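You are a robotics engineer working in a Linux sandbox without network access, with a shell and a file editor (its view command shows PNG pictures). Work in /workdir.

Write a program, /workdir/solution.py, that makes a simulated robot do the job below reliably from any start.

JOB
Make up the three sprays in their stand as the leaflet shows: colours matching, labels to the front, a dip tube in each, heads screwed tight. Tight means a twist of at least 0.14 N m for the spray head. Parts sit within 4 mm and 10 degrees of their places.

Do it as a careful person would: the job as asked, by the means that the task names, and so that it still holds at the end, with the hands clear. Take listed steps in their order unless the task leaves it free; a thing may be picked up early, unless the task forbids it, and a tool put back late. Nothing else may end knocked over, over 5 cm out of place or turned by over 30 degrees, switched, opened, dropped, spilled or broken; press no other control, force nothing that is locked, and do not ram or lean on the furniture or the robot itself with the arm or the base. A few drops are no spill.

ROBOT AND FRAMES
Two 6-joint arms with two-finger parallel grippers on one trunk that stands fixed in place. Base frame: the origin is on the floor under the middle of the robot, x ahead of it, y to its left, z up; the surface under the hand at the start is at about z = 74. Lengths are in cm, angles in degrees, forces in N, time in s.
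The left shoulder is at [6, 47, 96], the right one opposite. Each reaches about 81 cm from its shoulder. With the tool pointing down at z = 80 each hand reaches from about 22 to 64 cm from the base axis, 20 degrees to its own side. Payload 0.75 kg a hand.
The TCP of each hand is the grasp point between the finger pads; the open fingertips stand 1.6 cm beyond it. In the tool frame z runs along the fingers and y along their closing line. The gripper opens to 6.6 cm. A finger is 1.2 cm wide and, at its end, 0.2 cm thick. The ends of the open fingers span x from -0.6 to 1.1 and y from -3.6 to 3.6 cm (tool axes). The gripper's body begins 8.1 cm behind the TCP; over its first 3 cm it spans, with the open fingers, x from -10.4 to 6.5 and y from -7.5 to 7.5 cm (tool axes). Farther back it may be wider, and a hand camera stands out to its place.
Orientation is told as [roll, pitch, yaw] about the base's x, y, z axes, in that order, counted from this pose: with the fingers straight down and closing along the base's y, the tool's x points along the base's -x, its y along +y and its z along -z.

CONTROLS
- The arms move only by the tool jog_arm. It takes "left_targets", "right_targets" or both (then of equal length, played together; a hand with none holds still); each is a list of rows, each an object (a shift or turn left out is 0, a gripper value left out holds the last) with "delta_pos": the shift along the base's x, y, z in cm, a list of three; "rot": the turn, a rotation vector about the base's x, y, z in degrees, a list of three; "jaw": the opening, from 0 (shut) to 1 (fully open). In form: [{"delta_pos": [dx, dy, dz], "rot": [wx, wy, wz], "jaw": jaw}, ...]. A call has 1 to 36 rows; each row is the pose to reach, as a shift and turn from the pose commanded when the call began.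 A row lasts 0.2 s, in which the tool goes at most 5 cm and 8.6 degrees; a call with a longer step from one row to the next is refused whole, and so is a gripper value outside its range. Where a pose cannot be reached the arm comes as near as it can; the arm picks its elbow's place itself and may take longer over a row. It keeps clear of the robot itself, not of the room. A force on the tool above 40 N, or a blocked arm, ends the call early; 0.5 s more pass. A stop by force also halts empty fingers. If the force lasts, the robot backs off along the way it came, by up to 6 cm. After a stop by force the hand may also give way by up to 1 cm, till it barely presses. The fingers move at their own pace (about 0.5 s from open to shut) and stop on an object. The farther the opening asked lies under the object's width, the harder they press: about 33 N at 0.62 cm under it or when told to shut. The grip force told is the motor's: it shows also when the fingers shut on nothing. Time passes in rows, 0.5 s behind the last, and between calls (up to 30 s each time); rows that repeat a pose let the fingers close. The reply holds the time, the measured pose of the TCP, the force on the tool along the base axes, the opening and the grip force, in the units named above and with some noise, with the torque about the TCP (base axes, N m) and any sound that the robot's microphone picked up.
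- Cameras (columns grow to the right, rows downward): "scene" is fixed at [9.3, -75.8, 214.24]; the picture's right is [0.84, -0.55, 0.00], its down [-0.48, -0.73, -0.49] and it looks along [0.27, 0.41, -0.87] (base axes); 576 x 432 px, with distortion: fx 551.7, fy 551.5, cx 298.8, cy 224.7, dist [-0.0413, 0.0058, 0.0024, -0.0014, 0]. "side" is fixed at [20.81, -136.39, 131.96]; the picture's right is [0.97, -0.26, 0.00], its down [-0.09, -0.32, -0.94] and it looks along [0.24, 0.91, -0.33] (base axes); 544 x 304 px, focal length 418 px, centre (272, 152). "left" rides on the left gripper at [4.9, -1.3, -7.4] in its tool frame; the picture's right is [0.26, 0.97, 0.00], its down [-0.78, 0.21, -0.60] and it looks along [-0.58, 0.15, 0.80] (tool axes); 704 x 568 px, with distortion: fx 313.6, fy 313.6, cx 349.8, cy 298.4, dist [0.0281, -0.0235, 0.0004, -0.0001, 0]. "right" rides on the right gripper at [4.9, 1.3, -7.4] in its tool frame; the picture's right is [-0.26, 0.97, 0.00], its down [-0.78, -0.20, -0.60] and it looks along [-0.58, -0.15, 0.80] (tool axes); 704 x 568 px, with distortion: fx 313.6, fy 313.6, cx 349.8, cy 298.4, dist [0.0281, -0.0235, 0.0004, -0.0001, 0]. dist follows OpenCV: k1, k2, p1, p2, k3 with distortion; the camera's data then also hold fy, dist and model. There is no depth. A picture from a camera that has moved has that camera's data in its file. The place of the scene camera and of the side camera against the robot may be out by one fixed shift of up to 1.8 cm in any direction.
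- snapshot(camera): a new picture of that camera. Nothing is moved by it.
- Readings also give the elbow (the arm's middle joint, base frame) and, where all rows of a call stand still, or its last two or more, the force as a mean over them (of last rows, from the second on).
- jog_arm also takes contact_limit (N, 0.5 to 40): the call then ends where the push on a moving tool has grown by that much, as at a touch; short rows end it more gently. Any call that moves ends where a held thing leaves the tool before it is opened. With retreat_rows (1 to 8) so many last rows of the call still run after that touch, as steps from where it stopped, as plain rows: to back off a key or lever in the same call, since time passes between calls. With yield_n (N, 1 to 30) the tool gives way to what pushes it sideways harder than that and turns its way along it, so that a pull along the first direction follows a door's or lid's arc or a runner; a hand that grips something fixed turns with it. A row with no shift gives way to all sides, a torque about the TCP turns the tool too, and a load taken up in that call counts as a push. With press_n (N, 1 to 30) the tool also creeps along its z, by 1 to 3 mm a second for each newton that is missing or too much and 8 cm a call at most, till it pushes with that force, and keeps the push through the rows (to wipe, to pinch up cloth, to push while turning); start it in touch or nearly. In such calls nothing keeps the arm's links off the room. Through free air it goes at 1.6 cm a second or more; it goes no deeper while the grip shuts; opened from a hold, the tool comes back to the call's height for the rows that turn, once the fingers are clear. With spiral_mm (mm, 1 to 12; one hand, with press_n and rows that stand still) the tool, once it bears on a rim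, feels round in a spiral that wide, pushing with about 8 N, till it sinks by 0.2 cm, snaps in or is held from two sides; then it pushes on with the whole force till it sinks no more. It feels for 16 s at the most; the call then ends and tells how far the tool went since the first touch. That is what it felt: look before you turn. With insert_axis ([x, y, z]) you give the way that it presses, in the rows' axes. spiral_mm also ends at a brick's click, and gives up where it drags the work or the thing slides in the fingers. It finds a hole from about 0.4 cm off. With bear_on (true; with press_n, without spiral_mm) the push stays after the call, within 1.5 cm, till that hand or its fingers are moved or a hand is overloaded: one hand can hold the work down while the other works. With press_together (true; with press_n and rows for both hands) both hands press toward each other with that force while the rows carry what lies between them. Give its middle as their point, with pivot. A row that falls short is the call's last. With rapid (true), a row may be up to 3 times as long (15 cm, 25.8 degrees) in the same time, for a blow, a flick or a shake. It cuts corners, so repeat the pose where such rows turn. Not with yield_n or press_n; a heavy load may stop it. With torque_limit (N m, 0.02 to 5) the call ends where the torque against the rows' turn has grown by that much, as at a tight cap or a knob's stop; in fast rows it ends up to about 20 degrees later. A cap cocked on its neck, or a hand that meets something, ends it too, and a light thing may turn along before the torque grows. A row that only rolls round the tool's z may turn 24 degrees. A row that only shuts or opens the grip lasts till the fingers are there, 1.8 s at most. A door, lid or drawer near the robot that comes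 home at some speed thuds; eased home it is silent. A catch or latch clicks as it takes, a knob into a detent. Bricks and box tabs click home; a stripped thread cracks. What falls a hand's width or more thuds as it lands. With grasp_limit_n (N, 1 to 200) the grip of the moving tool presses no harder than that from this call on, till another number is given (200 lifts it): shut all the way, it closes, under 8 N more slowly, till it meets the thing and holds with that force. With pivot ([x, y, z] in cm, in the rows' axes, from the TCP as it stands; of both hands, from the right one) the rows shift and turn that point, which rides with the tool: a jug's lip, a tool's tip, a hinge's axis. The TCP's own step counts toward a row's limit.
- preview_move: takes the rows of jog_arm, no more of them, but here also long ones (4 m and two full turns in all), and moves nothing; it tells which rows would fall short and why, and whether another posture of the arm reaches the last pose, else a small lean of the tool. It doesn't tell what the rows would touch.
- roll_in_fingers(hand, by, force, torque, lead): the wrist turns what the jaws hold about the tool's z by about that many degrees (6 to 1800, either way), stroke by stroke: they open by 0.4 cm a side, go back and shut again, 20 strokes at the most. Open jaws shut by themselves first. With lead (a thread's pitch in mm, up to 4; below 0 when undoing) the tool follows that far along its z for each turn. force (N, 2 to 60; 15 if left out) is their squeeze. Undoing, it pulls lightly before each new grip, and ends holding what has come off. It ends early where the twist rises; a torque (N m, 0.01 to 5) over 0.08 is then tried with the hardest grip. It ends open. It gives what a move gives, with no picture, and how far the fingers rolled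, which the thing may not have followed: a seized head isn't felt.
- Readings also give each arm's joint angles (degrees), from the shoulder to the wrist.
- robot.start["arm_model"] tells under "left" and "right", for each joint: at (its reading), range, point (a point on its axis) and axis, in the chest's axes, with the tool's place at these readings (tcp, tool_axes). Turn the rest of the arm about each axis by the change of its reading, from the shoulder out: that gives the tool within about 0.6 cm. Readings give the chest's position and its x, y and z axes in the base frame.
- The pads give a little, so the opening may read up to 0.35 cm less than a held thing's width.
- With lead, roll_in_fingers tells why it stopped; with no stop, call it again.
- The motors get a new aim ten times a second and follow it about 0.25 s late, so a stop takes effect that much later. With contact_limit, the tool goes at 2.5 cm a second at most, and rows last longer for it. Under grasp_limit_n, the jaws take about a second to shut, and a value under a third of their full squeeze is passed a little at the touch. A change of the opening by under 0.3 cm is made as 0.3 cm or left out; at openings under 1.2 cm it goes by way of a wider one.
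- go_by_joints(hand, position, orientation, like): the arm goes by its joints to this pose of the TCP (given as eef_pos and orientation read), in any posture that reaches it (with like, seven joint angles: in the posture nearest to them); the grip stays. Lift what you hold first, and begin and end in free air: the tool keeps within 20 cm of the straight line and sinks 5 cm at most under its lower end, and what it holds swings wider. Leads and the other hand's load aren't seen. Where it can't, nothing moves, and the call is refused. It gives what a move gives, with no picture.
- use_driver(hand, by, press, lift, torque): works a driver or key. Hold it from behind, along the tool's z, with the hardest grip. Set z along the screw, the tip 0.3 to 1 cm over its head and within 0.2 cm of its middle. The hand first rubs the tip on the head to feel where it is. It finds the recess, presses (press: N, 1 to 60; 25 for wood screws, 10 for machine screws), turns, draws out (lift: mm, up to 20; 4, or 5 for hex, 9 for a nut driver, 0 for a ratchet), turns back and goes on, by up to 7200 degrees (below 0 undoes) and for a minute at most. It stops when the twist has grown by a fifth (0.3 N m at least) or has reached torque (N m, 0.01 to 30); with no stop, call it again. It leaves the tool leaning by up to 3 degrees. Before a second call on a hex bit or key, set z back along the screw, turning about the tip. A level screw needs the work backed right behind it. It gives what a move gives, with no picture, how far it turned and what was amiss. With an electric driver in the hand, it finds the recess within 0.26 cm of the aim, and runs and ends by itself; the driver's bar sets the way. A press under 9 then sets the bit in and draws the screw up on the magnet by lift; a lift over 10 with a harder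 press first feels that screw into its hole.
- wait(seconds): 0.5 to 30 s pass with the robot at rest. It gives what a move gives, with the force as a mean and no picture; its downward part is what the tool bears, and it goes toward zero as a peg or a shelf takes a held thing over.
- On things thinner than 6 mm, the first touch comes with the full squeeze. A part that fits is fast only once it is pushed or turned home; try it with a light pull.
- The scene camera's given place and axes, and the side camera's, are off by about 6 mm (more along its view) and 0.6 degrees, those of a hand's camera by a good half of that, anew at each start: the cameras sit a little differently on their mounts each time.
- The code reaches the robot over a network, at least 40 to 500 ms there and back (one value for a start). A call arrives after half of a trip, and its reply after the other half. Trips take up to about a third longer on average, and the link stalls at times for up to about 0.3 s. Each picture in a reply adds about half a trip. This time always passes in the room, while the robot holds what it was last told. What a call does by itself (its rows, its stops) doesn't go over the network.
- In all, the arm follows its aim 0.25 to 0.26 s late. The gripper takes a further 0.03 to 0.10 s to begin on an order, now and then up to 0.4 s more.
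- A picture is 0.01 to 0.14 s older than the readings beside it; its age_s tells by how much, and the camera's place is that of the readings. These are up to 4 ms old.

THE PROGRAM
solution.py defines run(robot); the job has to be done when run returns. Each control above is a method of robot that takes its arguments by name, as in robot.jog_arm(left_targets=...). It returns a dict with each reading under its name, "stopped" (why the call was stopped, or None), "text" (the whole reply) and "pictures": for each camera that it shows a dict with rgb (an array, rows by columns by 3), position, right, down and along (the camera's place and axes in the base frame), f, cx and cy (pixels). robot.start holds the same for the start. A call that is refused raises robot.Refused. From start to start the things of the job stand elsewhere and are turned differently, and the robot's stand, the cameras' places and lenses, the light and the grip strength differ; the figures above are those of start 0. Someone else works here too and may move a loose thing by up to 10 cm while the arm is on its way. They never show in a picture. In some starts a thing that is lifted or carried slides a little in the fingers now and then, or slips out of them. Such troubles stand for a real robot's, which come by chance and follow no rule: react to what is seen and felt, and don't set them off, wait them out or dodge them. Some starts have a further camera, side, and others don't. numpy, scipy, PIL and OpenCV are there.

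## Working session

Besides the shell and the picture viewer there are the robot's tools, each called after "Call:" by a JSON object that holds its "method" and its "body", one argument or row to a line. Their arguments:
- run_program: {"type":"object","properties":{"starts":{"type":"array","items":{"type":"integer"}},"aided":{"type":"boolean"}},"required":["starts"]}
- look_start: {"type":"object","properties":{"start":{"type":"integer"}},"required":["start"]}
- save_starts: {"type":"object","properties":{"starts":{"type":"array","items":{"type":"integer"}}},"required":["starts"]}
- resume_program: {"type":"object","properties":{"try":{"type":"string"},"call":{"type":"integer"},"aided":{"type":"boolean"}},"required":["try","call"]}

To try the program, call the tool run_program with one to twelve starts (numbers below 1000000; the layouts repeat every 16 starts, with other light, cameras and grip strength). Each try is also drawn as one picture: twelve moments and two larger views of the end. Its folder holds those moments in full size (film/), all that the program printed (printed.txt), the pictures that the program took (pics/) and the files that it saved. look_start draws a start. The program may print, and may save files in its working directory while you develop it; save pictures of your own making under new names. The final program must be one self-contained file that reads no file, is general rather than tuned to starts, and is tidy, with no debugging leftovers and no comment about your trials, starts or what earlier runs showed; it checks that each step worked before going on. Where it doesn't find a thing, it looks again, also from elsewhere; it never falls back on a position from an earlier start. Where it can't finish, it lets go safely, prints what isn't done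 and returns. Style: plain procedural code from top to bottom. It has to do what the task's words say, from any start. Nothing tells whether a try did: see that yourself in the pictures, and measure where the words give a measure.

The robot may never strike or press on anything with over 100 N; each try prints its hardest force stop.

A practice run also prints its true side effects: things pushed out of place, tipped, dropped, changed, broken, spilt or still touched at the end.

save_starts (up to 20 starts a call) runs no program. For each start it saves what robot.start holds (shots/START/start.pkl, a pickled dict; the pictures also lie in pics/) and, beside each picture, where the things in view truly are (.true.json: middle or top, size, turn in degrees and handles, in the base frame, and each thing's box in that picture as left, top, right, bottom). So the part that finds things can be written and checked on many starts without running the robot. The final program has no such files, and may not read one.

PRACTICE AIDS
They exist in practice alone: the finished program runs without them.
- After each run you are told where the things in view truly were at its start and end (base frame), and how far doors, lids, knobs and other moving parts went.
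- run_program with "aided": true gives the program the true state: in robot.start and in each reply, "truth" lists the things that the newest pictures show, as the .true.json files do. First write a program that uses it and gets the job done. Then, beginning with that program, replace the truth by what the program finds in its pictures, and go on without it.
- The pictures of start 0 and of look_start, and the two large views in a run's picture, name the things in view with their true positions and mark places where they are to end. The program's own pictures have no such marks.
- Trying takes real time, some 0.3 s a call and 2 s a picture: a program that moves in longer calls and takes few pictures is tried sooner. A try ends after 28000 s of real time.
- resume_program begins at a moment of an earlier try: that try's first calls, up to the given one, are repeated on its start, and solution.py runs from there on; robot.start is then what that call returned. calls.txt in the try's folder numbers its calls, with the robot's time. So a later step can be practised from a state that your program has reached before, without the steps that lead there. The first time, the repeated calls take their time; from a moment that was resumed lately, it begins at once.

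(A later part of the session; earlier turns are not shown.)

```bash
cd /workdir && cat src/p5_motion.py src/p6_look.py
```

```text
# ---------------------------------------------------------------- motion

PLAY = np.array([0.2, 1.2, 0.35, 0.2, 0.2, 0.22])
JOINT_SWEEP = np.array([0.9, 0.9, 0.7, 0.3, 0.35, 0.15])
OPEN, FINGERTIP = 6.6, 1.6
CHART_SIZE = (70, 150)
CELLS = box(15 + np.arange(CHART_SIZE[0]), np.arange(CHART_SIZE[1]) - 90, [TABLE])


def sag(q):
    """How far the joints hang behind their aim under the arm's weight."""
    reach = UPPER_ARM * math.sin(math.radians(q[1] + CRANK)) + FOREARM * math.sin(math.radians(q[1] + q[2]))
    return np.array([0, 0.037 * reach - 0.35, 0, 0, 0.15, 0])


def posture(hand, pose):
    """The joint readings at which the tool truly is at a pose, or at each of an array of poses."""
    return inverse(hand, pose @ inv(nodes[hand]["pose"])) - nodes[hand + " arm"]["offset"]


def leeway(postures):
    """How far a posture stays from the joints' limits; below zero where it can't be reached."""
    return np.nan_to_num(np.minimum(postures - JOINT_LOW, JOINT_HIGH - postures).min(-1), nan=-99)


def load_balls(name, in_tool):
    balls = nodes[name]["balls"]
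    return np.c_[apply(in_tool, balls[:, :3]), balls[:, 3]]


def carried(hand):
    return [load_balls(name, inv(world(hand)) @ world(name)) for name in things() if hand in lineage(name)]


def arm_balls(hand, postures, balls):
    """Centres and radii of the balls given in the tool frame, then of those that cover the arm."""
    frames = arm_frames(hand, np.atleast_2d(postures) + nodes[hand + " arm"]["offset"])
    tool = frames[6] @ nodes[hand]["pose"]
    centres = balls[:, :3] @ tool[:, :3, :3].transpose(0, 2, 1) + tool[:, None, :3, 3]
    shoulder, elbow, wrist = (frames[i][:, None, :3, 3] for i in (1, 2, 4))
    share = np.linspace(0, 0.85, 6)[:, None]
    links = [elbow + share * (wrist - elbow), elbow + share[1:] * (shoulder - elbow)]
    return np.concatenate([centres] + links, 1), np.r_[balls[:, 3], np.full(11, 4.5)]


def cells_at(points):
    return tuple(np.clip(np.rint(points[..., k] - CELLS[0, k]), 0, CHART_SIZE[k] - 1).astype(int) for k in (0, 1))


def ground(points):
    return TABLE + state["heights"][cells_at(points)]


def box_distance(piece, points):
    out = abs(points - piece["middle"]) - piece["half"]
    return norm(np.maximum(out, 0), axis=-1) + np.minimum(out.max(-1), 0)


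def room(centres, radii, ignore=()):
    """For each set of balls, the least distance to the robot's deck, to the table and to the things on it."""
    least = box_distance(DECK, centres) - 1
    if TABLE not in ignore:
        least = np.minimum(least, centres[..., 2] - ground(centres))
    for name in things():
        if name not in ignore and not set(lineage(name)) & {*HANDS}:
            local = apply(inv(world(name)), centres)
            least = np.min([least] + [box_distance(piece, local) for piece in nodes[name]["parts"]], 0)
    return (least - radii).min(-1)


def clearance(hand, postures, balls, ignore=(), alone=False):
    centres, radii = arm_balls(hand, postures, balls)
    least = room(centres, radii, ignore)
    if not alone:
        other = OTHER[hand]
        far, far_radii = arm_balls(other, joints(other), np.vstack([hand_balls(OPEN)] + carried(other)))
        apart = (cdist(centres.reshape(-1, 3), far[0]) - far_radii).min(1).reshape(len(centres), -1) - radii
        least = np.minimum(least, apart.min(1) - 2)
    return least


def sweep(first, second):
    return norm((second - first) * JOINT_SWEEP)


def route(hand, goal, margin=2.0):
    """Postures that lead to goal with room to spare, or None. Near the ends, the room that these have is enough."""
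    balls = np.vstack([hand_balls(finger_gap(hand))] + carried(hand))
    ends = np.array([joints(hand), goal])
    at_ends, grace = clearance(hand, ends, balls), 0

    def is_clear(postures):
        from_ends = cdist(postures * JOINT_SWEEP, ends * JOINT_SWEEP)
        needed = np.minimum((at_ends - 0.25 + 0.15 * np.maximum(from_ends - grace, 0)).min(1), margin)
        return clearance(hand, postures, balls) >= needed

    def is_open(first, second):
        between = np.linspace(first, second, 2 + int(sweep(first, second) / 1.5))
        return is_clear(between[::6]).all() and is_clear(between).all()

    if is_open(*ends):
        return [goal]
    stops = []
    for pose in forward(hand, ends + nodes[hand + " arm"]["offset"]):
        inward = (SHOULDER[hand] - pose[:3, 3]) * (1, 1, 0) / norm((SHOULDER[hand] - pose[:3, 3])[:2])
        stops += [posture(hand, shift(*(back * inward + (0, 0, up))) @ pose) for up in (0, 3, 6, 10, 15, 20) for back in (0, 4, 10)]
    stops = [q for q in stops if leeway(q) > 0]
    for count, spread, grace in ((25, 8, 0), (50, 15, 8), (80, 30, 16)):
        guesses = np.linspace(*ends, count) + state["chance"].normal(size=(count, 6)) * spread * (0.7, 1, 1, 1, 1.2, 1.5)
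        stops += list(np.clip(guesses, JOINT_LOW + 2, JOINT_HIGH - 2))
        stops = [q for q, clear in zip(stops, is_clear(np.array(stops))) if clear]
        points = np.array([*ends, *stops])
        cost = cdist(points * JOINT_SWEEP, points * JOINT_SWEEP)
        queue, done, checks = [(0.0, 0.0, (0,))], set(), 0
        while queue and checks < 2500:
            _, spent, path = heapq.heappop(queue)
            if path[-1] in done:
                continue
            checks += 1
            if len(path) > 1 and not is_open(points[path[-2]], points[path[-1]]):
                continue
            if path[-1] == 1:
                return list(points[list(path[1:])])
            done.add(path[-1])
            for k in set(range(len(points))) - done:
                total = spent + cost[path[-1], k] + 3
                heapq.heappush(queue, (total + 1.5 * cost[k, 1], total, path + (k,)))
    return None


def jog(hand, postures, pace=4.0, gap=None, touch=False, first_rows=(), **options):
    """Drive the arm through postures at pace cm a row, leading each joint by its play.

    Returns why the robot stopped early, or None."""
    path = [joints(hand)]
    for q in postures:
        path += list(np.linspace(path[-1], q, 2 + int(sweep(path[-1], q) / 0.3))[1:])
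    slack, aims = state["slack"][hand], []
    for before, q in zip(path[:1] + path, path):
        slack = np.clip(slack - 10 * (q - before), -PLAY, PLAY) if aims else slack
        aims.append(q - sag(q) - slack)
    poses, kept = forward(hand, np.array(aims)), [0]
    for k in range(2, len(aims)):
        step = difference(poses[kept[-1]], poses[k])
        if norm(forward(hand, path[k])[:3, 3] - forward(hand, path[kept[-1]])[:3, 3]) > pace \
                or norm(step[3:]) > 4.8 or norm(step[:3]) > 8.2 or sweep(path[kept[-1]], path[k]) > 2 * pace:
            kept.append(k - 1)
    kept.append(len(aims) - 1)
    for first in range(0, len(kept) - 1, 35):
        chunk = kept[first:first + 36]
        rows = [{"delta_pos": (poses[k] - poses[chunk[0]])[:3, 3].tolist(),
                 "rot": rotation_vector(poses[k][:3, :3] @ poses[chunk[0]][:3, :3].T).tolist()} for k in chunk[1:]]
        if gap is not None:
            rows[0]["jaw"] = gap / OPEN
        reply = state["robot"].jog_arm(**{hand + "_targets": [*first_rows, *rows]}, **options)
        take_reading(reply)
        if reply["stopped"] or "out of reach" in reply["text"]:
            state["slack"] = {side: -sag(joints(side)) for side in HANDS}
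            return reply["stopped"] or "out of reach"
    moved = abs(joints(hand) - path[0]) > 0.25
    left_over = joints(hand) - sag(joints(hand)) - aims[-1]
    state["slack"][hand] = left_over if touch else np.where(moved, slack, np.clip(left_over, -PLAY, PLAY))
    return None


def straight(first, second):
    """Poses along the straight way between two poses of the tool."""
    step = difference(first, second)
    count = 1 + int(max(norm(step[3:]), norm(step[:3]) / 5))
    return np.array([first @ nudge(step * k / count) for k in range(1, count + 1)])


def follow(hand, poses, pace=2.0, **options):
    postures = posture(hand, poses)
    if leeway(postures).min() < -6 or any(sweep(*pair) > 12 for pair in zip([joints(hand), *postures], postures)):
        raise Trouble("the way is out of the %s arm's reach" % hand)
    return jog(hand, postures, pace, **options)


def slide(hand, pose, pace=2.0, **options):
    return follow(hand, straight(world(hand), pose), pace, **options)


def is_at(hand, pose, within):
    """Whether the tool is near a pose; the height of a held thing matters less than its place."""
    error = (pose - world(hand))[:3, 3] * (1, 1, 0.4 if held(hand) else 1)
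    return norm(error) < within and norm(difference(world(hand), pose)[:3]) < 0.6 + 3 * within


def settle(hand, pose, within=0.15):
    """Go straight to pose and take out what the soft joints leave over."""
    balls = hand_balls(finger_gap(hand))
    if not held(hand) and room(apply(pose, balls[:, :3]), balls[:, 3]) < -1:
        raise Trouble("there is no room for the %s hand" % hand)
    for _ in range(3):
        if slide(hand, pose):
            raise Trouble("the %s hand met something" % hand)
        if is_at(hand, pose, within):
            break


def travel(hand, pose, gap=None):
    """Go to a pose by a clear way."""
    goal = posture(hand, pose)
    postures = route(hand, goal) if leeway(goal) > -6 else None
    if postures is None:
        raise Trouble("no clear way for the %s hand" % hand)
    if jog(hand, postures, 2.5 if held(hand) else 4.0, gap):
        raise Trouble("the %s hand was stopped on its way" % hand)


def park(hand):
    parked = shift(28, SHOULDER[hand][1], 106) @ DOWN
    if norm(difference(world(hand), parked)[3:]) > 3:
        travel(hand, parked)


def relax(hand):
    """Take the aim back to where the hand is, so that it no longer pushes."""
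    jog(hand, [joints(hand)])


def set_fingers(hand, gap, force=200):
    row = {"jaw": gap / OPEN}
    take_reading(state["robot"].jog_arm(**{hand + "_targets": [row] * 3}, grasp_limit_n=force))


# ---------------------------------------------------------------- looking

FIT_FLOOR = np.diag([0.2, 0.2, 0.2, 0.03, 0.03, 0.05]) ** 2


def in_socket(name):
    return nodes[name]["kind"] == "tube" and not nodes[name]["parent"] and lean(world(name)[:3, 2]) < 10


def track(view, name, reach=36):
    """Fit a thing or a hand in a view and correct the model by it. Returns the fit, or None if it is out of sight."""
    parts = finger_shape(finger_gap(name)) if name in HANDS else nodes[name]["parts"][:-2 if in_socket(name) else None]
    sense = relative_sensitivity(name, view["camera"])
    prior = sense @ state["cov"] @ sense.T + FIT_FLOOR
    result = fit(view, parts, inv(world(view["camera"])) @ world(name), prior, screens(view, [name]), reach)
    if result:
        result["sound"] = result["share"] > 0.55 and result["surprise"] < 6
        if result["sound"]:
            correct(sense, prior, result["step"], result["cov"])
            if nodes[name].get("kind") in ("stand", "bottle"):
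                nodes[name]["front"] += front_vote(view, name)
    return result


def unsettle(name, frame, doubt):
    """Allow for a thing to have moved, by a doubt that is given in the axes of frame."""
    spread = adjoint(inv(world(name)) @ frame) * doubt
    state["cov"][nodes[name]["slot"], nodes[name]["slot"]] += spread @ spread.T


def middle(name):
    return apply(world(name), nodes[name]["skin"][0].mean(0))


def loosen(name, angle, distance):
    """Allow for a thing to have turned and slid in the ways that its place lets it."""
    parent = nodes[name]["parent"]
    if parent in HANDS:
        unsettle(name, world(parent), (0.5, angle, 0.8 if nodes[name]["hold"] == "head" else angle / 2, distance, 0.08, distance))
    elif parent:
        add_doubt(name, (0.3, 0.3, angle * (1.5 if nodes[name]["kind"] == "head" else 0.3), 0.05, 0.05, 0.05))
    else:
        unsettle(name, shift(*middle(name)), (angle / 30, angle / 30, angle, distance, distance, 0.01))


def slips(name):
    """Poses that a thing may have got to unnoticed: the stand slides along itself, a bottle turns, a held thing swings."""
    node = nodes[name]
    moves = {"stand": [shift(x) for x in (2, -2, 4, -4)], "bottle": [turn(2, 25), turn(2, -25)]}.get(node["kind"], [])
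    swings = (8, -8, 16, -16, 26, -26, 40, -40) if node["parent"] in HANDS else ()
    return [node["pose"] @ move for move in [EYE] + moves] + [shift(z=1) @ turn(1, angle) @ shift(z=-1) @ node["pose"] for angle in swings]


def is_whole(result):
    return bool(result and result["sound"] and result["weakest"] > 0.15)


def follow_up(view, name):
    """Track a thing; if it is held or its outline is not all there, see whether it fits much better a little farther off."""
    before, poses = remember(), slips(name)
    first = best = track(view, name)
    if not first or is_whole(first) and name != held(view["hand"]):
        return first
    after, bar = remember(), max(1.15 * first["good"] - first["missed"], 0) + 15
    for pose in poses:
        recall(before)
        nodes[name]["pose"] = pose
        loosen(name, 8, 0.5 if nodes[name]["parent"] else 1)
        result = track(view, name)
        if is_whole(result) and result["good"] > 1.1 * first["good"] + 10 and result["good"] - result["missed"] > bar:
            best, after, bar = result, remember(), result["good"] - result["missed"]
    recall(after)
    return best


def colours_at(view, name, points):
    """The colours at points of a thing, in its own axes; NaN where they are out of sight."""
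    points = apply(world(name), points)
    pixels, shown = locate(view, points)
    points = apply(inv(world(view["camera"])), points)
    for piece, pose, polygon in screens(view, [name]):
        shown &= (depth_inside(polygon, pixels) < -3) | (entry_depth(piece, pose, points / points[:, 2:]) > points[:, 2])
    return np.where(shown[:, None], sample(view["image"], pixels), np.nan)


def front_vote(view, name):
    """Above 0 if the view shows that the front of a bottle or of the stand faces -y, below 0 if it faces +y."""
    eye = apply(inv(world(name)), world(view["camera"])[:3, 3]) - (0, 0, 4)
    side, weight = np.sign(eye[1]), ramp(abs(eye[1]) / norm(eye), 0.25, 0.5) * ramp(norm(eye), 90, 40)
    if name == "stand":
        colours = colours_at(view, name, box(np.add.outer((-PITCH, 0, PITCH), (-1.5, 0, 1.5)).ravel(), [2.55 * side], [2.65]))
        votes = np.max([likeness(colour, colours) for colour in COLOURS], 0) - 0.4
    else:
        # The front label has a dark band where the back one is white, and is white where the back one has its bar code.
        shades = colours_at(view, name, box(np.linspace(-1.2, 1.2, 9), [1.87 * side], (4.3, 4.7, 7.9, 8.3))).min(1).reshape(9, 2, 2).mean(2)
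        votes = np.clip(np.log((shades[:, 0] + 10) / (shades[:, 1] + 10)) - 0.15, -0.6, 0.6)
    return -side * weight * np.nansum(votes) / 4


def flip(name):
    """Take a thing to stand the other way round."""
    mix = np.eye(len(state["cov"]))
    mix[nodes[name]["slot"], nodes[name]["slot"]] = adjoint(turn(2, 180))
    state["cov"] = mix @ state["cov"] @ mix.T
    nodes[name].update(pose=nodes[name]["pose"] @ turn(2, 180), front=-nodes[name]["front"])


def photograph(hand):
    take_reading(state["robot"].wait(seconds=0.5))
    view = make_view(hand, state["robot"].snapshot(camera=hand)["pictures"][hand])
    if finger_gap(hand) > 6 and nodes[hand].get("sightings", 0) < 3:
        result = track(view, hand)
        nodes[hand]["sightings"] = nodes[hand].get("sightings", 0) + bool(result and result["sound"])
    return view


def look(hand):
    """Take a picture with a hand's camera and correct the model by all that it shows. Returns the fits."""
    view = photograph(hand)
    return {name: follow_up(view, name) for kind in KINDS for name in things(kind)}


def seen(fits, name):
    return bool(fits[name] and fits[name]["sound"])


def is_there(all_fits, name):
    """Whether some picture shows a thing; for a bottle that they all hide, the stand that holds it will do."""
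    hidden = nodes[name]["parent"] == "stand" and not any(missed(fits, name) for fits in all_fits)
    return any(seen(fits, name) or hidden and seen(fits, "stand") for fits in all_fits)


def missed(fits, name):
    return bool(fits[name] and not fits[name]["sound"] and fits[name]["missed"] > 15)


def viewpoints(hand, point, bearings, slopes, ignore, axis):
    """Tool poses from which the hand's camera has a clear sight of a point, at best along an axis, and the cost of each."""
    bearing, slope, roll = np.repeat(box(bearings, slopes, range(0, 360, 30)), 3, 0).T
    distance = np.resize((21, 28, 36), len(roll))
    cameras = shift(*point) @ turn(2, bearing) @ turn(1, 90 + slope) @ turn(2, roll)
    cameras[:, :3, 3] -= cameras[:, :3, 2] * distance[:, None]
    tools = cameras @ turn(0, -15) @ inv(nodes[hand + " camera"]["pose"])
    postures = posture(hand, tools)
    good = leeway(postures) > 4
    if held(hand) or not good.any():
        return tools, np.full(len(tools), np.inf)
    tools, postures, cameras = tools[good], postures[good], cameras[good]
    free = clearance(hand, postures, hand_balls(OPEN))
    sight = room(point + (cameras[:, None, :3, 3] - point) * np.linspace(0.15, 1, 12)[:, None], 0, [*ignore, TABLE])
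    costs = 3 * ramp(free, 6, 2) + 6 * ramp(sight, 2.5, 0) + distance[good] / 5 + norm((postures - joints(hand)) * JOINT_SWEEP, axis=1) / 50
    # Rolled on its side, the camera has its own fingers before upright things.
    costs += 2 * cameras[:, 2, 0] ** 2 - 4 * abs(cameras[:, :3, 2] @ axis) + variety(len(costs))
    return tools, np.where(free > 2, costs, np.inf)


def go_and_see(hands, point, bearings, slopes, ignore, axis=(0, 0, 0)):
    """Take the hand that suits best to a viewpoint. Returns that hand, or None if there is no viewpoint."""
    options = []
    for hand in hands:
        tools, costs = viewpoints(hand, point, bearings, slopes, ignore, axis)
        options += [(costs[k], hand, tools[k]) for k in np.argsort(costs)[:3] if np.isfinite(costs[k])]
    for _, hand, tool in sorted(options, key=lambda option: option[0]):
        postures = route(hand, posture(hand, tool))
        if postures and not jog(hand, postures, gap=OPEN):
            return hand
    return None
```

```bash
cd /workdir && cat src/p6s_survey.py
```

```text
# ---------------------------------------------------------------- finding things

SURVEY = {"left": ((40, 44, 109, -90), (28, 36, 107, -20), (34, 26, 109, -65), (33, 15, 109, 0)),
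          "right": ((34, -55, 104, 90), (27, -42, 106, 10), (30, -28, 108, 35), (34, -15, 109, 20))}
# The ways in which a thing can rest, over the table top, and how far its tilt and height may differ from them.
# The second is flat on its side; those with a tilt of over 10 degrees are for a thing that has fallen against something.
RESTS = {"stand": [(EYE, 0.1, 0.03)],
         "bottle": [(shift(z=0.7), 0.7, 0.4), (shift(z=2) @ turn(0, 90), 3, 0.3), (shift(z=3) @ turn(1, 90), 3, 0.3),
                    (shift(z=3.8) @ turn(0, 90), 13, 1.3), (shift(z=1.5) @ turn(0, 35), 15, 1.2)],
         "head": [(shift(z=2.2), 0.7, 0.15)] + [(shift(z=z) @ turn(0, side), tilt, tilt / 12) for side in (95, -95)
                                                for z, tilt in ((1.8, 5), (3, 18))] + [(shift(z=0.3), 1, 0.4)],
         "tube": [(shift(z=0.8), 1, 0.1), (shift(z=0.4) @ turn(0, 86), 3, 0.4), (shift(z=1.5) @ turn(0, 70), 15, 1.5)]}


def add_thing(name, kind, colour=None):
    parts = shape_of(kind, colour)
    paint = colour or ("grey" if kind == "stand" else "white")
    add_node(name, None, EYE, np.ones(6), kind=kind, colour=colour, paint=paint, parts=parts, balls=shape_balls(parts),
             skin=shape_skin(parts[:-2 if kind == "tube" else None], paint), found=False, front=0, laid=0, turned=0.0, way=1, tight=False, undone=False)


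def filled(view, polygons, margin):
    mask = np.zeros(view["image"].shape[:2], np.uint8)
    for polygon in polygons:
        cv2.fillConvexPoly(mask, np.int32(np.clip(polygon, -20000, 20000)), 1)
    return cv2.dilate(mask, np.ones((2 * margin + 1,) * 2, np.uint8)) > 0


def evidence(view, paint):
    """For each pixel, from 1 where it shows a thing of this paint that is not yet known, to -1 where it shows the table."""
    like, bare, others = likeness(paint, view["image"]), likeness("table or wood", view["image"]), screens(view)
    if paint == "white":
        red, _, blue = np.moveaxis(view["image"], -1, 0) + 12
        tints = np.uint8(np.clip(128 + 300 * np.log(blue / red), 0, 255))
        like = like * ramp(np.float32(cv2.absdiff(tints, cv2.medianBlur(tints, 71))), 10, 22)
    if paint == "grey":
        top = cv2.findNonZero(cv2.erode(np.uint8(bare > 0.5), np.ones((9, 9), np.uint8)))
        like = like * filled(view, [] if top is None else [cv2.convexHull(top)], 4)
    out = like - (1 - like) * (0.25 + 0.75 * bare)
    out[(filled(view, [polygon for _, _, polygon in others], 4) | view["glare"] & (paint == "white")) & (out < 0)] = 0
    out[filled(view, [polygon for piece, _, polygon in others if paint in (piece["paint"], "white", "grey")], 4)] = 0
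    return np.pad(cv2.GaussianBlur(out, (0, 0), 1.5)[1:-1, 1:-1], 1)


def coverage(ballot, skin, poses):
    """The sum of a view's votes under a shape, for each of its poses."""
    lens, camera, votes = ballot
    poses = (inv(camera) @ poses).astype(np.float32)
    points = poses[:, :3, :3] @ np.float32(skin[0].T) + poses[:, :3, 3:]
    depth = np.maximum(points[:, 2], 3)
    areas = np.maximum(-(poses[:, :3, :3] @ np.float32(skin[1].T) * points).sum(1), 0) / depth ** 3
    columns, rows = (np.clip(points[:, k] / depth * lens[k, k] + lens[k, 2] + 0.5, 0, votes.shape[1 - k] - 1).astype(int) for k in (0, 1))
    return (votes[rows, columns] * areas).sum(1) * lens[0, 0] ** 2


def search(ballots, skin, rest, tried):
    """The pose in the first view, away from places already tried, at which a resting shape gets the most votes, or None."""
    (lens, camera, votes), chance, count = ballots[0], state["chance"], 1500
    rows, columns = np.nonzero(votes > 0.5)
    if len(rows) < 25:
        return None
    rest = shift(*-apply(rest, skin[0].mean(0))[:2], TABLE) @ rest
    pixels = chance.choice(np.c_[columns, rows, np.ones(len(rows))], count)
    rays = pixels @ inv(lens).T @ camera[:3, :3].T
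    yaws, anchors = chance.uniform(0, 360, count), apply(rest, chance.choice(skin[0], count))
    hits = camera[:3, 3] + rays * (anchors[:, 2:] - camera[2, 3]) / np.minimum(rays[:, 2:], -0.01)
    guesses = np.c_[(hits - (turn(2, yaws)[:, :3, :3] @ anchors[:, :, None])[:, :, 0])[:, :2], yaws]
    for spread in (1.2, 0.7, 0.4, 0.2, 0):
        guesses = guesses[(abs(guesses[:, :2] - (41, -10)) < (22, 66)).all(1) & (abs(flat(guesses)[:, None] - tried) > 3.5).all(1)]
        if not len(guesses):
            return None
        poses = turn(2, guesses[:, 2]) @ rest
        poses[:, :2, 3] += guesses[:, :2]
        scores = sum(coverage(ballot, skin, poses) for ballot in ballots)
        guesses = np.repeat(guesses[np.argsort(-scores)[:15]], 20, 0)
        guesses += chance.normal(size=guesses.shape) * spread * (1, 1, 15) * (np.arange(len(guesses)) % 20 > 0)[:, None]
    return poses[scores.argmax()] if scores.max() > 20 else None


def support(name, views, reach=36):
    """Track a thing through views. Returns by how many its outline points found outnumber those missed.

    Any straight edge can pass for one side of a tube, so a tube counts only if both its sides are found."""
    balance = 0
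    for view in views:
        take_reading(view["reading"])
        result = track(view, name, reach)
        if result:
            worth = ramp(result["weakest"], 0.15, 0.45) if nodes[name]["kind"] == "tube" and not nodes[name]["parent"] else 1
            balance += result["good"] * worth * (result["surprise"] < 6) - result["missed"]
    return balance


def seats(name):
    """The places that a thing is made for and that are free, as the parent and the pose in it."""
    kind, colour = nodes[name]["kind"], nodes[name]["colour"]
    if kind == "bottle" and "stand" in things():
        return [("stand", shift((COLOURS.index(colour) - 1) * PITCH, 0, POCKET_FLOOR))]
    standing = [bottle for bottle in things("bottle") if nodes[bottle]["parent"] == "stand"]
    if kind == "tube":
        return [(bottle, TUBE_SEAT) for bottle in standing if family(bottle) == [bottle]]
    return [(bottle, shift(z=HEAD_LOOSE)) for bottle in standing if kind == "head" and nodes[bottle]["colour"] == colour]


def guess_places(name, views, ballots, tried):
    """The best guesses at where a thing rests, each as its support in one view, its weight, that view and the model with it."""
    memory, guesses, is_tube = remember(), [], nodes[name]["kind"] == "tube"
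    for k, view in enumerate(views):
        for places, (rest, tilt, height) in zip(tried, RESTS[nodes[name]["kind"]]):
            # Much passes for a tube in one view, so all views vote on tubes.
            pose = search(ballots[k:] + ballots[:k] if is_tube else [ballots[k]], nodes[name]["skin"], rest, places)
            if pose is not None:
                reset_node(name, None, pose, np.zeros(6))
                unsettle(name, shift(*middle(name)), (tilt, tilt, 15, 3, 3, height))
                nodes[name]["found"] = True
                places += [flat(middle(name))] * is_tube
                guesses.append((support(name, [view], 9), 0.6 if tilt > 10 else 1, view, remember()))
                recall(memory)
    return sorted((guess for guess in guesses if guess[0] > 0), key=lambda guess: -guess[0] * guess[1])[:7]


def guess_seats(name):
    """The guesses that a thing is in one of its seats, or a tube in the socket next to another one."""
    memory, guesses, kind = remember(), [], nodes[name]["kind"]
    places = [(parent, pose @ turn(2, yaw), 0.15) for parent, pose in seats(name) for yaw in range(0, 360 if kind == "head" else 1, 30)]
    row = np.array([world(tube)[:3, 3] for tube in things("tube") if in_socket(tube) and kind == "tube"])
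    for foot, yaw in itertools.product(row, range(0, 360, 12)):
        pose = shift(*foot) @ turn(2, yaw) @ shift(SOCKET_PITCH)
        if (abs(norm(row - pose[:3, 3], axis=1)[:, None] - (SOCKET_PITCH, 2 * SOCKET_PITCH)).min(1) < 0.7).all():
            places.append((None, pose, 0.5))
    for parent, pose, doubt in places:
        reset_node(name, parent, pose, (1, 1, 10, doubt, doubt, 0.3 if kind == "head" else 0.05))
        nodes[name]["found"] = True
        guesses.append((0, 1.5, {"hand": "right"}, remember()))
    recall(memory)
    return guesses


def find(name, views):
    """Search views for a thing, and keep the guess that all of them bear out best."""
    nodes[name].update(found=False, front=0)
    before, ballots, best, tried = remember(), [], (25, None), [[] for _ in RESTS[nodes[name]["kind"]]]
    for view in views:
        take_reading(view["reading"])
        ballots.append((view["lens"], world(view["camera"]), evidence(view, nodes[name]["paint"])))
    for _ in range(4 if nodes[name]["kind"] == "tube" else 1):
        recall(before)
        for balance, weight, first, memory in guess_places(name, views, ballots, tried) + guess_seats(name):
            recall(memory)
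            balance += support(name, sorted((view for view in views if view is not first), key=lambda view: view["hand"] != first["hand"]))
            if balance * weight > best[0]:
                best = balance * weight, remember()
        if best[0] > 50:
            break
    recall(best[1] or before)
    if nodes[name]["front"] < 0:
        flip(name)


def chart(views):
    """Map where the table is bare, and how high boards and the leaflet stand on it."""
    bare, low, white = np.zeros((3, len(CELLS)), bool)
    for view in views:
        take_reading(view["reading"])
        pixels, shown = locate(view, CELLS)
        image, hidden = cv2.blur(view["image"], (3, 3)), filled(view, [polygon for _, _, polygon in screens(view)], 2)
        shown[shown] = ~hidden[tuple(np.int32(pixels[shown, ::-1].T))]
        for cells, paint in ((bare, "table"), (low, "table or wood"), (white, "white")):
            cells[shown] |= likeness(paint, sample(image, pixels[shown])) > 0.8
    bare, low, white = (cells.reshape(CHART_SIZE) for cells in (bare, low, white))
    bare, low = ndimage.binary_opening(bare, np.ones((2, 2))), ndimage.binary_opening(low, np.ones((3, 3)))
    within = (CELLS[:, 0] > 45).reshape(CHART_SIZE) & (low.sum(0) > 8)
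    leaflet = ndimage.binary_opening(ndimage.binary_closing(white & within, np.ones((5, 5))) & ~low, np.ones((4, 4)))
    heights = ndimage.maximum_filter(np.minimum(2.2 * np.cumsum(leaflet, 0), 28), 3)
    for board in patches(ndimage.binary_opening(low & ~bare, np.ones((2, 2)))):
        heights = np.maximum(heights, 0.8 * board)
    free = next(patches(bare), bare) & (heights == 0)
    state.update(heights=heights, free=ndimage.distance_transform_edt(np.pad(free, 1))[1:-1, 1:-1] - 0.5)


def patches(cells):
    """The large connected patches of cells, the largest first, each filled out to its convex hull."""
    labels = ndimage.label(cells)[0]
    sizes = np.bincount(labels.ravel())[1:]
    for label in np.argsort(-sizes)[:(sizes > 25).sum()] + 1:
        hull = cv2.convexHull(cv2.findNonZero(np.uint8(labels == label)))
        yield cv2.fillConvexPoly(np.zeros(CHART_SIZE, np.uint8), hull, 1) > 0


def take_stock(views):
    """Find the things that are not known, or that the views show to be no longer where they were."""
    for kind in KINDS:
        for name in things(kind):
            if nodes[name]["parent"] not in HANDS:
                memory = remember()
                loosen(name, 2, 0.3)
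                if support(name, views) < (-30 if nodes[name]["parent"] else -5):
                    recall(memory)
                    nodes[name]["found"] = False
    # Bottles hide each other, so each is sought once more when the others are known.
    missing = [name for name in lost() if not nodes[name]["found"]]
    for kind in ("stand", "bottle", "bottle", "head", "tube"):
        for name in missing:
            if nodes[name]["kind"] == kind:
                find(name, views)


def survey():
    """Look over the table; from somewhat other places each time. A hand with a load stays put, unless a thing is lost."""
    resting = [hand for hand in HANDS if held(hand) and not lost()]
    views = [photograph(hand) for hand in resting]
    for hand in [hand for hand in HANDS if hand not in resting]:
        if not resting:
            park(OTHER[hand])
        for place in SURVEY[hand]:
            *place, yaw = place + (variety(4) - variety(4)) * (1.3, 2.2, 0.4, 9)
            pose = shift(*place) @ turn(2, yaw) @ DOWN
            q = posture(hand, pose)
            if leeway(q) > 0 and clearance(hand, q, np.vstack([hand_balls(OPEN)] + carried(hand))) > 1.5 and route(hand, q):
                travel(hand, pose)
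                views.append(photograph(hand))
    reading = state["reading"]
    take_stock(views)
    if not resting:
        chart(views)
    take_reading(reading)
```

```bash
cd /workdir && cat src/p7_handle.py
```

```text
# ---------------------------------------------------------------- picking and placing

TILTS = np.array([0, 8, -8, 15, -15, 22, -22, 30, -30, 45, -45, 60, -60, 75, -75, 90, -90, 105, -105])
BEARINGS = np.arange(0, 360, 15)
SIDES = turn(2, BEARINGS)
APPROACH = shift(z=-4.0)
LAST_RESORT = 40.0
# The holds on things: the height on the thing, how far beyond the TCP that lies, the thing's width there, the opening
# to come with, how near the hand has to get, the squeeze, and from which sides and at which tilts the hand may come.
ALONG, ACROSS = BEARINGS[:, None] % 180 == 0, BEARINGS[:, None] % 180 == 90
HOLDS = {"stand": dict(height=3.1, depth=0.6, width=4.9, gap=OPEN, near=0.28, force=200, fits=ALONG & (abs(TILTS) <= 45)),
         "bottle": dict(height=13.25, depth=0.7, width=2.58, gap=OPEN, near=0.28, force=25, fits=abs(TILTS) <= 90),
         "body": dict(height=6.3, depth=0.3, width=5.7, gap=OPEN, near=0.2, force=15, fits=ACROSS & (abs(TILTS) >= 75)),
         "tube": dict(height=13.92 + abs(TILTS) / 400, depth=1.25, width=1.18, gap=OPEN, near=0.18, force=18, fits=abs(TILTS) <= 90),
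         "head": dict(height=5.0, depth=0.6, width=2.3, gap=OPEN, near=0.28, force=200, fits=ALONG),
         "collar": dict(height=1.3, depth=0.7, width=3.44, gap=4.9, near=0.2, force=25, fits=ACROSS & (abs(TILTS) >= 60))}
# How high a thing has to rise to come clear of its seat, and of where it stands at first.
SEAT_DEPTH = {"bottle": POCKET_TOP - POCKET_FLOOR, "tube": TUBE_FLANGE, "head": BOTTLE_HEIGHT + 0.2 - HEAD_LOOSE}
FIRST_RISE = {"bottle": 4.5, "tube": 7.0, "head": 4.5}


def is_lying(name):
    return lean(world(name)[:3, 2]) > 45


def hold_on(name):
    """The hold that a thing is in, or else the one that suits it; a head that lies on its side is taken by its collar."""
    node = nodes[name]
    if node["parent"] in HANDS:
        return node["hold"]
    return "collar" if node["kind"] == "head" and is_lying(name) else node["kind"]


def opening(name, hold):
    """How far the fingers open for a hold; less for a tube that has fallen among other things."""
    return 3.2 if hold == "tube" and is_lying(name) else HOLDS[hold]["gap"]


def grips(hold):
    """The tool poses of a hold in the thing's axes, by side and tilt; tilted above 0, the camera is on top."""
    tilted = turn(1, TILTS)
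    tilted[:, 2, 3] = HOLDS[hold]["height"]
    return SIDES[:, None] @ tilted @ DOWN @ shift(0 if hold == "head" else -0.25, 0, -HOLDS[hold]["depth"])


def rise(name, parent):
    kind = nodes[name]["kind"]
    return SEAT_DEPTH[kind] + 1.6 if parent else FIRST_RISE[kind]


def effort(hand, tools, lift, ignore, gap=OPEN):
    """What it costs to reach each tool pose, to draw back from it and to lift from it; inf where that can't be done."""
    postures = posture(hand, np.array([tools, tools @ APPROACH, shift(z=lift) @ tools]))
    spare = leeway(postures).min(0)
    costs = np.where(spare > 1, 3 * ramp(spare, 14, 0) ** 2 + 2 * ramp(postures[2, ..., 2], 56, 34) ** 2, np.inf)
    good = np.isfinite(costs)
    if good.any():
        free = clearance(hand, postures[:2, good].reshape(-1, 6), hand_balls(gap), ignore, alone=True).reshape(2, -1).min(0)
        costs[good] += np.where(free > -0.8, 3 * ramp(free, 1.5, -0.2) ** 2 + (free < -0.2) * LAST_RESORT * (1 - free), np.inf)
    return costs


def nearest_grip(name):
    """The side and the tilt of the grip that a held thing is in."""
    likenesses = np.trace((nodes[name]["pose"] @ grips(nodes[name]["hold"]))[..., :3, :3], axis1=-2, axis2=-1)
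    return np.unravel_index(likenesses.argmax(), likenesses.shape)


def grip_costs(name, hold, parent, pose):
    """The cost of each grip of a hold, by hand, side and tilt, on a thing at a pose in a parent."""
    tools, ignore = world(parent) @ pose @ grips(hold), family(name) + lineage(parent)[:1]
    if nodes[name]["parent"] in HANDS:
        tools = tools @ inv(nodes[name]["pose"] @ grips(hold)[nearest_grip(name)])
    return np.array([effort(hand, tools, rise(name, parent), ignore, opening(name, hold)) for hand in HANDS]) + (TILTS / 30) ** 2


def draw_back(hand):
    """Draw an open hand back along its fingers; it leans toward its shoulder where the arm is too short for that."""
    away, tip = turn(2, heading(world(hand)[:3, 3] - SHOULDER[hand])), shift(*world(hand)[:3, 3])
    poses = tip @ away @ turn(1, np.array([0, -4, -8, -12, 4, 8])) @ inv(tip @ away) @ world(hand) @ APPROACH
    if slide(hand, poses[np.minimum(leeway(posture(hand, poses)), 0).argmax()]):
        raise Trouble("the %s hand met something" % hand)


def is_holding(hand, name):
    return -0.55 < finger_gap(hand) - HOLDS[nodes[name]["hold"]]["width"] < 0.45


def aim(hand, target, within, names, cameras):
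    """Look and move until the tool is at target(), which the pictures keep correcting. The named things have to be in them."""
    for _ in range(4):
        if held(hand):
            add_doubt(held(hand), (0.3, 0.3, 0.3, 0.04, 0.04, 0.04))
        fits = [look(camera) for camera in cameras]
        for name in names:
            if not is_there(fits, name):
                raise Trouble("the %s is not where it was" % name)
        if is_at(hand, target(), within):
            break
        settle(hand, target(), within * 0.7)
    return fits


def grasp(hand, name, hold, grip):
    """Close the fingers on a thing. They close over a tube's brittle flange before they come down to it."""
    nodes[name]["hold"] = hold
    width, near, force = (HOLDS[hold][key] for key in ("width", "near", "force"))
    ready, gap = shift(z=0.4 if hold == "tube" else 0) @ grip, opening(name, hold)
    park(OTHER[hand])
    travel(hand, world(name) @ grip @ APPROACH, gap)
    if not nodes[name]["parent"] and not in_socket(name):
        loosen(name, 0.5, 0.1)
    for second_try in (False, True):
        aim(hand, lambda: world(name) @ grip @ APPROACH, np.clip((gap - width) / 4, near, 0.7), [name], [hand])
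        settle(hand, world(name) @ ready, 0.7 * near)
        if second_try or not missed(aim(hand, lambda: world(name) @ ready, near, [], [hand])[0], name) or name == "stand":
            break
        draw_back(hand)
    if hold == "tube":
        set_fingers(hand, width + 0.42, force)
        slide(hand, world(name) @ grip, touch=True)
    set_fingers(hand, 0, force)
    if not is_holding(hand, name):
        note("gap", finger_gap(hand), difference(world(name) @ grip, world(hand)))
        raise Trouble("the fingers did not close on the " + name)


def pick(hand, name, hold, grip):
    grasp(hand, name, hold, grip)
    lift = rise(name, nodes[name]["parent"])
    reparent(name, hand)
    nodes[name].update(turned=0.0, way=1, tight=False)
    loosen(name, 1.5, 0.15)
    if slide(hand, shift(z=lift) @ world(hand), 1.5) or not is_holding(hand, name):
        raise Trouble("the %s did not come up with the hand" % name)
    look(hand)


def release(hand, name, parent):
    relax(hand)
    set_fingers(hand, HOLDS[hold_on(name)]["gap"])
    reparent(name, parent)
    add_doubt(name, (1, 1, 2, 0.15, 0.15, 0.15))
    draw_back(hand)


def misplacement(name, parent, pose):
    return difference(world(parent) @ pose, world(name))


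def lower(hand, name, parent, pose):
    """Bring a held thing over its place, aim by both hands' cameras and set it down there, still holding it."""
    kind, depth = nodes[name]["kind"], SEAT_DEPTH[nodes[name]["kind"]] if parent else 0
    near, slopes = (0.25, (20, 32, 45)) if kind == "tube" else (0.16, (10, 20, 30))

    def over(height):
        tool = shift(z=height) @ world(parent) @ pose @ inv(nodes[name]["pose"])
        return shift(z=max(TABLE - apply(tool, (0, 0, FINGERTIP))[2], 0)) @ tool

    def height_left():
        return (world(hand) - over(0))[2, 3]

    def sinks_to(height):
        return height < 0 or not slide(hand, over(height), 1, touch=True) and height_left() < height + 0.7

    def is_in_line():
        loosen(name, 1, 0.15)
        fits = [look(camera) for camera in cameras]
        in_sight = any(seen(fit, name) for fit in fits) or not missed(fits[-1], name)
        note("lowered", name, misplacement(name, parent, pose), in_sight)
        return not parent or in_sight and norm(misplacement(name, parent, pose)[3:5]) < 1.1

    park(OTHER[hand])
    travel(hand, over(depth + 1.6))
    first_sight = look(hand)
    if parent and missed(first_sight, "stand") and not seen(first_sight, parent):
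        raise Trouble("the stand is not where it was")
    for attempt in range(3):
        # The tip of a tube is seen best by the hand that holds it, unless the hand is tilted far.
        cameras, mouth, axis = [hand], apply(world(parent) @ pose, (0, 0, depth + 2)), world(hand)[:3, 1 - attempt % 2]
        if (kind != "tube" or state["setbacks"] >= 1 or not -22 <= TILTS[nearest_grip(name)[1]] <= 15) \
                and go_and_see([OTHER[hand]], mouth, BEARINGS, slopes, family(name) + family(parent or name), axis):
            cameras.insert(0, OTHER[hand])
        loosen(name, 4, 0.25)
        aim(hand, lambda: over(depth + 1.6), 0.5, [name] + lineage(parent)[:1], cameras)
        if parent:
            settle(hand, over(depth + 0.6), 0.7 * near)
            aim(hand, lambda: over(depth + 0.6), near, [], cameras)
        if sinks_to(depth - 1.3) and (kind != "tube" or sinks_to(depth - 4) and is_in_line()) and sinks_to(0.3):
            slide(hand, over(-0.7 if kind == "bottle" else -0.3 if parent else 0), 1, touch=True)
            if is_in_line() and height_left() < (0.45 if parent else 0.7) and is_holding(hand, name):
                return
        note("RETRY", name, height_left(), finger_gap(hand))
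        if not is_holding(hand, name):
            raise Trouble("the %s slipped from the fingers" % name)
        slide(hand, shift(z=depth + 1.6 - height_left()) @ world(hand), 1.5)
        state["setbacks"] += 1
    raise Trouble("the %s did not go into its seat" % name)


def place(hand, name, parent, pose):
    lower(hand, name, parent, pose)
    if nodes[name]["kind"] == "head" and parent and lean(-world(hand)[:3, 2]) < 4:
        return twist(hand, name)
    release(hand, name, parent)
    nodes[name]["laid"] += is_lying(name)
    unsettle(name, shift(*middle(name)), (2, 2, 0, 0.3, 0.3, 0.3))
    doubt = np.array([(0.5, 0.5, 30), (0.2, 0.2, 0.05) if parent else (5, 5, 0.05)])
    constrain(name, parent, pose, (doubt @ abs(pose[:3, :3])).ravel())
    fits = look(hand)
    note("placed", name, misplacement(name, parent, pose))
    if missed(fits, name):
        raise Trouble("the %s did not stay in its place" % name)


def has_room(name, points, margin):
    """For each set of points, whether they are over the bare table and away from all other things."""
    return (state["free"][cells_at(points)].min(-1) > margin - 2) & (room(points, 0, family(name) + [TABLE]) > margin)


def free_spots(name):
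    """Places where a thing can stand on the table with room round it, as parent and pose."""
    spots = box(range(24, 56, 4), range(-46, 44, 4), [TABLE])
    return [(None, shift(*spot)) for spot in spots[has_room(name, spots[:, None] + box([0], [0], (2, 7, 12)), 6.5)]]


def first_costs(name, hold):
    """The cost of each grip of a hold on a thing where it is now; of a held thing, only the grip that it is in."""
    node = nodes[name]
    if node["parent"] not in HANDS:
        costs = grip_costs(name, hold, node["parent"], node["pose"]) + np.where(HOLDS[hold]["fits"], 0, np.inf)
        return costs + variety(costs.shape)
    costs = np.full((2, len(SIDES), len(TILTS)), np.inf)
    costs[HANDS.index(node["parent"])][nearest_grip(name)] = 0 if hold == node["hold"] else np.inf
    return costs


def last_costs(name, hold, parent, pose):
    """The cost of each grip for setting a thing into its seat, where the hand's camera should see past it."""
    blind = np.interp(TILTS, (-45, -30, -22, -15, 8, 15, 22, 30), (9, 3, 0, 0, 0, 0.7, 9, 9) if hold == "tube" else (4, 4, 4, 0, 0, 0, 0, 4))
    return grip_costs(name, hold, parent, pose) + (TILTS / 20) ** 2 + blind + (hold == "head") * 5 * (TILTS != 0)


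def by_turn(first, second):
    """The sums of grip costs at two places, for each turn by SIDES that the thing is given at the second."""
    return np.array([first + np.roll(second, -k, 1) for k in range(len(SIDES))])


def best_leg(name, hold, options, keep_off=()):
    """The cheapest of options (costs by turn, parent, pose) as a leg: cost, hand, hold, grip, parent and pose."""
    costs, parent, pose = min(options, key=lambda option: option[0].min(), default=(np.full((1, 1, 1, 1), np.inf), None, EYE))
    turned, hand, side, tilt = np.unravel_index(costs.argmin(), costs.shape)
    legs = [(costs.min(), HANDS[hand], hold, grips(hold)[side, tilt], parent, pose @ SIDES[turned])]
    if abs(world(name)[2, 1]) > 0.8:
        legs.append(plan_lay(name, keep_off))
    return min(legs, key=lambda leg: leg[0])


def plan_lay(name, keep_off):
    """The best leg that takes a lying thing from above and lays it where it is easier to grip for standing it up."""
    kind = nodes[name]["kind"]
    hold, next_hold, extra = {"bottle": ("body", "bottle", 10), "tube": ("tube", "tube", 28), "head": ("collar", "collar", 28)}[kind]
    first = first_costs(name, hold)
    hand, side, tilt = np.unravel_index(first.argmin(), first.shape)
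    places, grip = box(range(30, 56, 4), range(-40, 41, 4), range(0, 360, 30)), grips(hold)[side, tilt]
    poses = turn(2, places[:, 2]) @ shift(0, 7, TABLE - 0.1) @ RESTS[kind][1][0] @ turn(2, 180 * (world(name)[2, 1] < 0))
    poses[:, :2, 3] += places[:, :2]
    spines = poses[:, None, :3, 3] + poses[:, None, :3, 2] * np.linspace(0, 15, 6)[:, None]
    poses = poses[has_room(name, spines, 5.5) & (abs(flat(spines)[..., None] - keep_off) > 5).all((1, 2))]
    tools = poses[:, None] @ grips(next_hold)[ACROSS & np.isin(TILTS, (45, 60)) & HOLDS[next_hold]["fits"]]
    # Laying a thing once more seldom helps, and only the right hand is sure to reach every bottle.
    again = 20 * nodes[name]["laid"]
    onward = np.min([effort(other, tools, FIRST_RISE[kind], [name]) + (3 + again) * (other == "left" and kind != "bottle")
                     for other in HANDS], (0, 2), initial=np.inf)
    costs = effort(HANDS[hand], poses @ grip, 4, [name]) + onward + abs(flat(poses[:, :3, 3] - world(name)[:3, 3])) / 15
    if not len(costs):
        return np.inf, HANDS[hand], hold, grip, None, EYE
    return first.min() + costs.min() + extra + again, HANDS[hand], hold, grip, None, poses[costs.argmin()]


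def plan_carry(name, parent, pose):
    """The best next leg of a thing's way to its seat: straight there, or to a stop where it can be gripped anew."""
    hold = "bottle" if nodes[name]["kind"] == "bottle" else hold_on(name)
    first, last = first_costs(name, hold), last_costs(name, hold, parent, pose)
    options = [(by_turn(first, last)[:None if hold == "tube" else 1], parent, pose)]
    if options[0][0].min() > 7 and np.isfinite(first.min()):
        last = last.min(1, keepdims=True) if hold == "tube" else last + np.where(HOLDS[hold]["fits"], 0, np.inf)
        stops = [seat for seat in seats(name) if seat[0] != parent] if hold == "tube" else free_spots(name)
        for stop, at_stop in [(parent, pose)] if hold == "collar" else stops:
            spot, between = (world(stop) @ at_stop)[:3, 3], (last_costs if stop else grip_costs)(name, hold, stop, at_stop)
            onward = np.minimum(by_turn(last, between).min((1, 2, 3)), 7 if is_lying(name) else np.inf)
            way = abs(flat(spot - world(name)[:3, 3])) + abs(flat(spot - (world(parent) @ pose)[:3, 3]))
            options.append((by_turn(first, between) + onward[:, None, None, None] + 4 + way / 30, stop, at_stop))
    return best_leg(name, hold, options)


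def plan_aside(name, keep_off):
    """The best leg that puts a thing on the table, well away from some places."""
    hold = "bottle" if nodes[name]["kind"] == "bottle" else hold_on(name)
    first, options = first_costs(name, hold), []
    for _, spot in free_spots(name) if np.isfinite(first.min()) else []:
        apart, way = abs(keep_off - flat(spot[:3, 3])).min(), abs(flat(spot[:3, 3] - middle(name)))
        if apart > 6:
            options.append((by_turn(first, grip_costs(name, hold, None, spot)) + 3 * ramp(apart, 10, 6) + way / 15 + 4, None, spot))
    return best_leg(name, hold, options, keep_off)


def carry(name, leg):
    cost, hand, hold, grip, parent, pose = leg
    note("carry", name, hand, hold, "to", parent, pose[:2, 3], "cost %.1f tilt %.0f" % (cost, lean(-grip[:3, 2]) * np.sign(grip[2, 0] + 1e-9)))
    if not np.isfinite(cost):
        raise Trouble("no hand can bring the %s to its place" % name)
    if held(hand) != name:
        pick(hand, name, hold, grip)
    place(hand, name, parent, pose)


# ---------------------------------------------------------------- screwing

LAST_TURN = 45.0
# A head ends turned on its bottle as it began, and screwing takes the bottle round by its play in the pocket.
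HEAD_START = shift(z=HEAD_LOOSE) @ turn(2, 4)


def wrist_room(hand, postures, way=1):
    """How far the wrist can still turn the way that screws a head down, or with way -1 the other way."""
    return JOINT_HIGH[5] - 8 - way * postures[5] * MIRROR[hand][5]


def stroke(hand, name, angle, pace, torque):
    """Turn a held head clockwise about its own axis, pressing lightly. Returns whether it resists with that torque."""
    axis, before = shift(*world(name)[:3, 3]), wrist_room(hand, joints(hand))
    poses = [shift(z=-0.3 - part * (HEAD_LOOSE - HEAD_TIGHT) / THREAD) @ axis @ turn(2, -part) @ inv(axis) @ world(hand)
             for part in np.linspace(0, angle, 2 + int(abs(angle) / 10))]
    # The first row sets the axis about which the torque is watched.
    stop = follow(hand, np.array(poses), pace, first_rows=[{"rot": [0, 0, -math.copysign(1, angle)]}], torque_limit=torque) or ""
    nodes[name]["turned"] += before - wrist_room(hand, joints(hand))
    note("stroke", name, "%.0f" % nodes[name]["turned"], "z %.2f" % world(name)[2, 3], state["reading"][hand + "_wrist_torque"][2], stop[:60])
    return "torque" in stop or "blocked" in stop or state["reading"][hand + "_wrist_torque"][2] > torque


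def screw_strokes(hand, name):
    """Turn a held head as far as the wrist goes, and slowly over the last of its thread. Returns whether it resists."""
    node, spare = nodes[name], wrist_room(hand, joints(hand))
    if node["way"] < 0:
        stroke(hand, name, -min(wrist_room(hand, joints(hand), -1), node["turned"] + LAST_TURN), 2.0, 1.5)
        return False
    left = THREAD - node["turned"]
    if left > LAST_TURN + 5 and stroke(hand, name, max(min(spare, left - LAST_TURN), 1), 2.0, 0.3):
        return True
    return spare > left + 35 and stroke(hand, name, min(wrist_room(hand, joints(hand)), 2 * LAST_TURN), 0.3, 0.3)


def head_error(name):
    """By how many degrees a head on its bottle is turned from its place."""
    return abs(heading((inv(world("stand")) @ world(name))[:3, 0]))


def twist(hand, name):
    """Screw a held head on, let go of it and see how far it has got. One that jams or ends askew is undone, once."""
    node, bottle = nodes[name], nodes[name]["colour"] + " bottle"
    before = node["turned"]
    try:
        park(OTHER[hand])
        resists = screw_strokes(hand, name)
    finally:
        release(hand, name, bottle)
    # The wrist runs ahead of a head that resists.
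    yaw, height = heading(node["pose"][:3, 0]) + 6 * resists, np.interp(node["turned"], (0, THREAD), (HEAD_LOOSE, HEAD_TIGHT))
    reset_node(name, bottle, shift(z=height) @ turn(2, yaw), (1, 1, 12 if resists else 4, 0.08, 0.08, 0.25))
    add_doubt(bottle, (0.3, 0.3, 3, 0.05, 0.05, 0.01))
    loosen("stand", 0.3, 0.08)
    askew = resists and seen(look(hand), name) and head_error(name) > 9
    node["tight"] = resists and (node["turned"] > THREAD - LAST_TURN or node["pose"][2, 3] < HEAD_TIGHT + 0.1)
    jammed = resists and not node["tight"] and node["turned"] - before < 30 or node["turned"] > 2 * THREAD
    if resists: note("placed", name, misplacement(name, "stand", seats(bottle)[0][1] @ shift(z=HEAD_TIGHT)), node["tight"], askew, jammed)
    if (node["tight"] and askew or jammed) and not node["undone"]:
        node.update(way=-1, undone=True, tight=False, turned=min(node["turned"], THREAD + 20))
    elif jammed:
        raise Trouble("the %s does not screw down" % name)
    if node["way"] < 0 and node["turned"] < 10 - LAST_TURN:
        node.update(way=1, turned=0.0)


def tighten(name):
    """Take a new hold on a head, from above and with the wrist turned far back, and turn it on."""
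    options = [(wrist_room(hand, posture(hand, world(name) @ grip), nodes[name]["way"]) - 200 * (abs(flat(world(hand)[:3, 3] - middle(name))) > 10), hand, grip)
               for hand in HANDS for grip in grips("head")[ALONG & (TILTS == 0)] if leeway(posture(hand, world(name) @ grip @ APPROACH)) > 0]
    if not options:
        raise Trouble("no hand reaches the %s from above" % name)
    _, hand, grip = max(options, key=lambda option: option[0])
    grasp(hand, name, "head", grip)
    reparent(name, hand)
    twist(hand, name)
```

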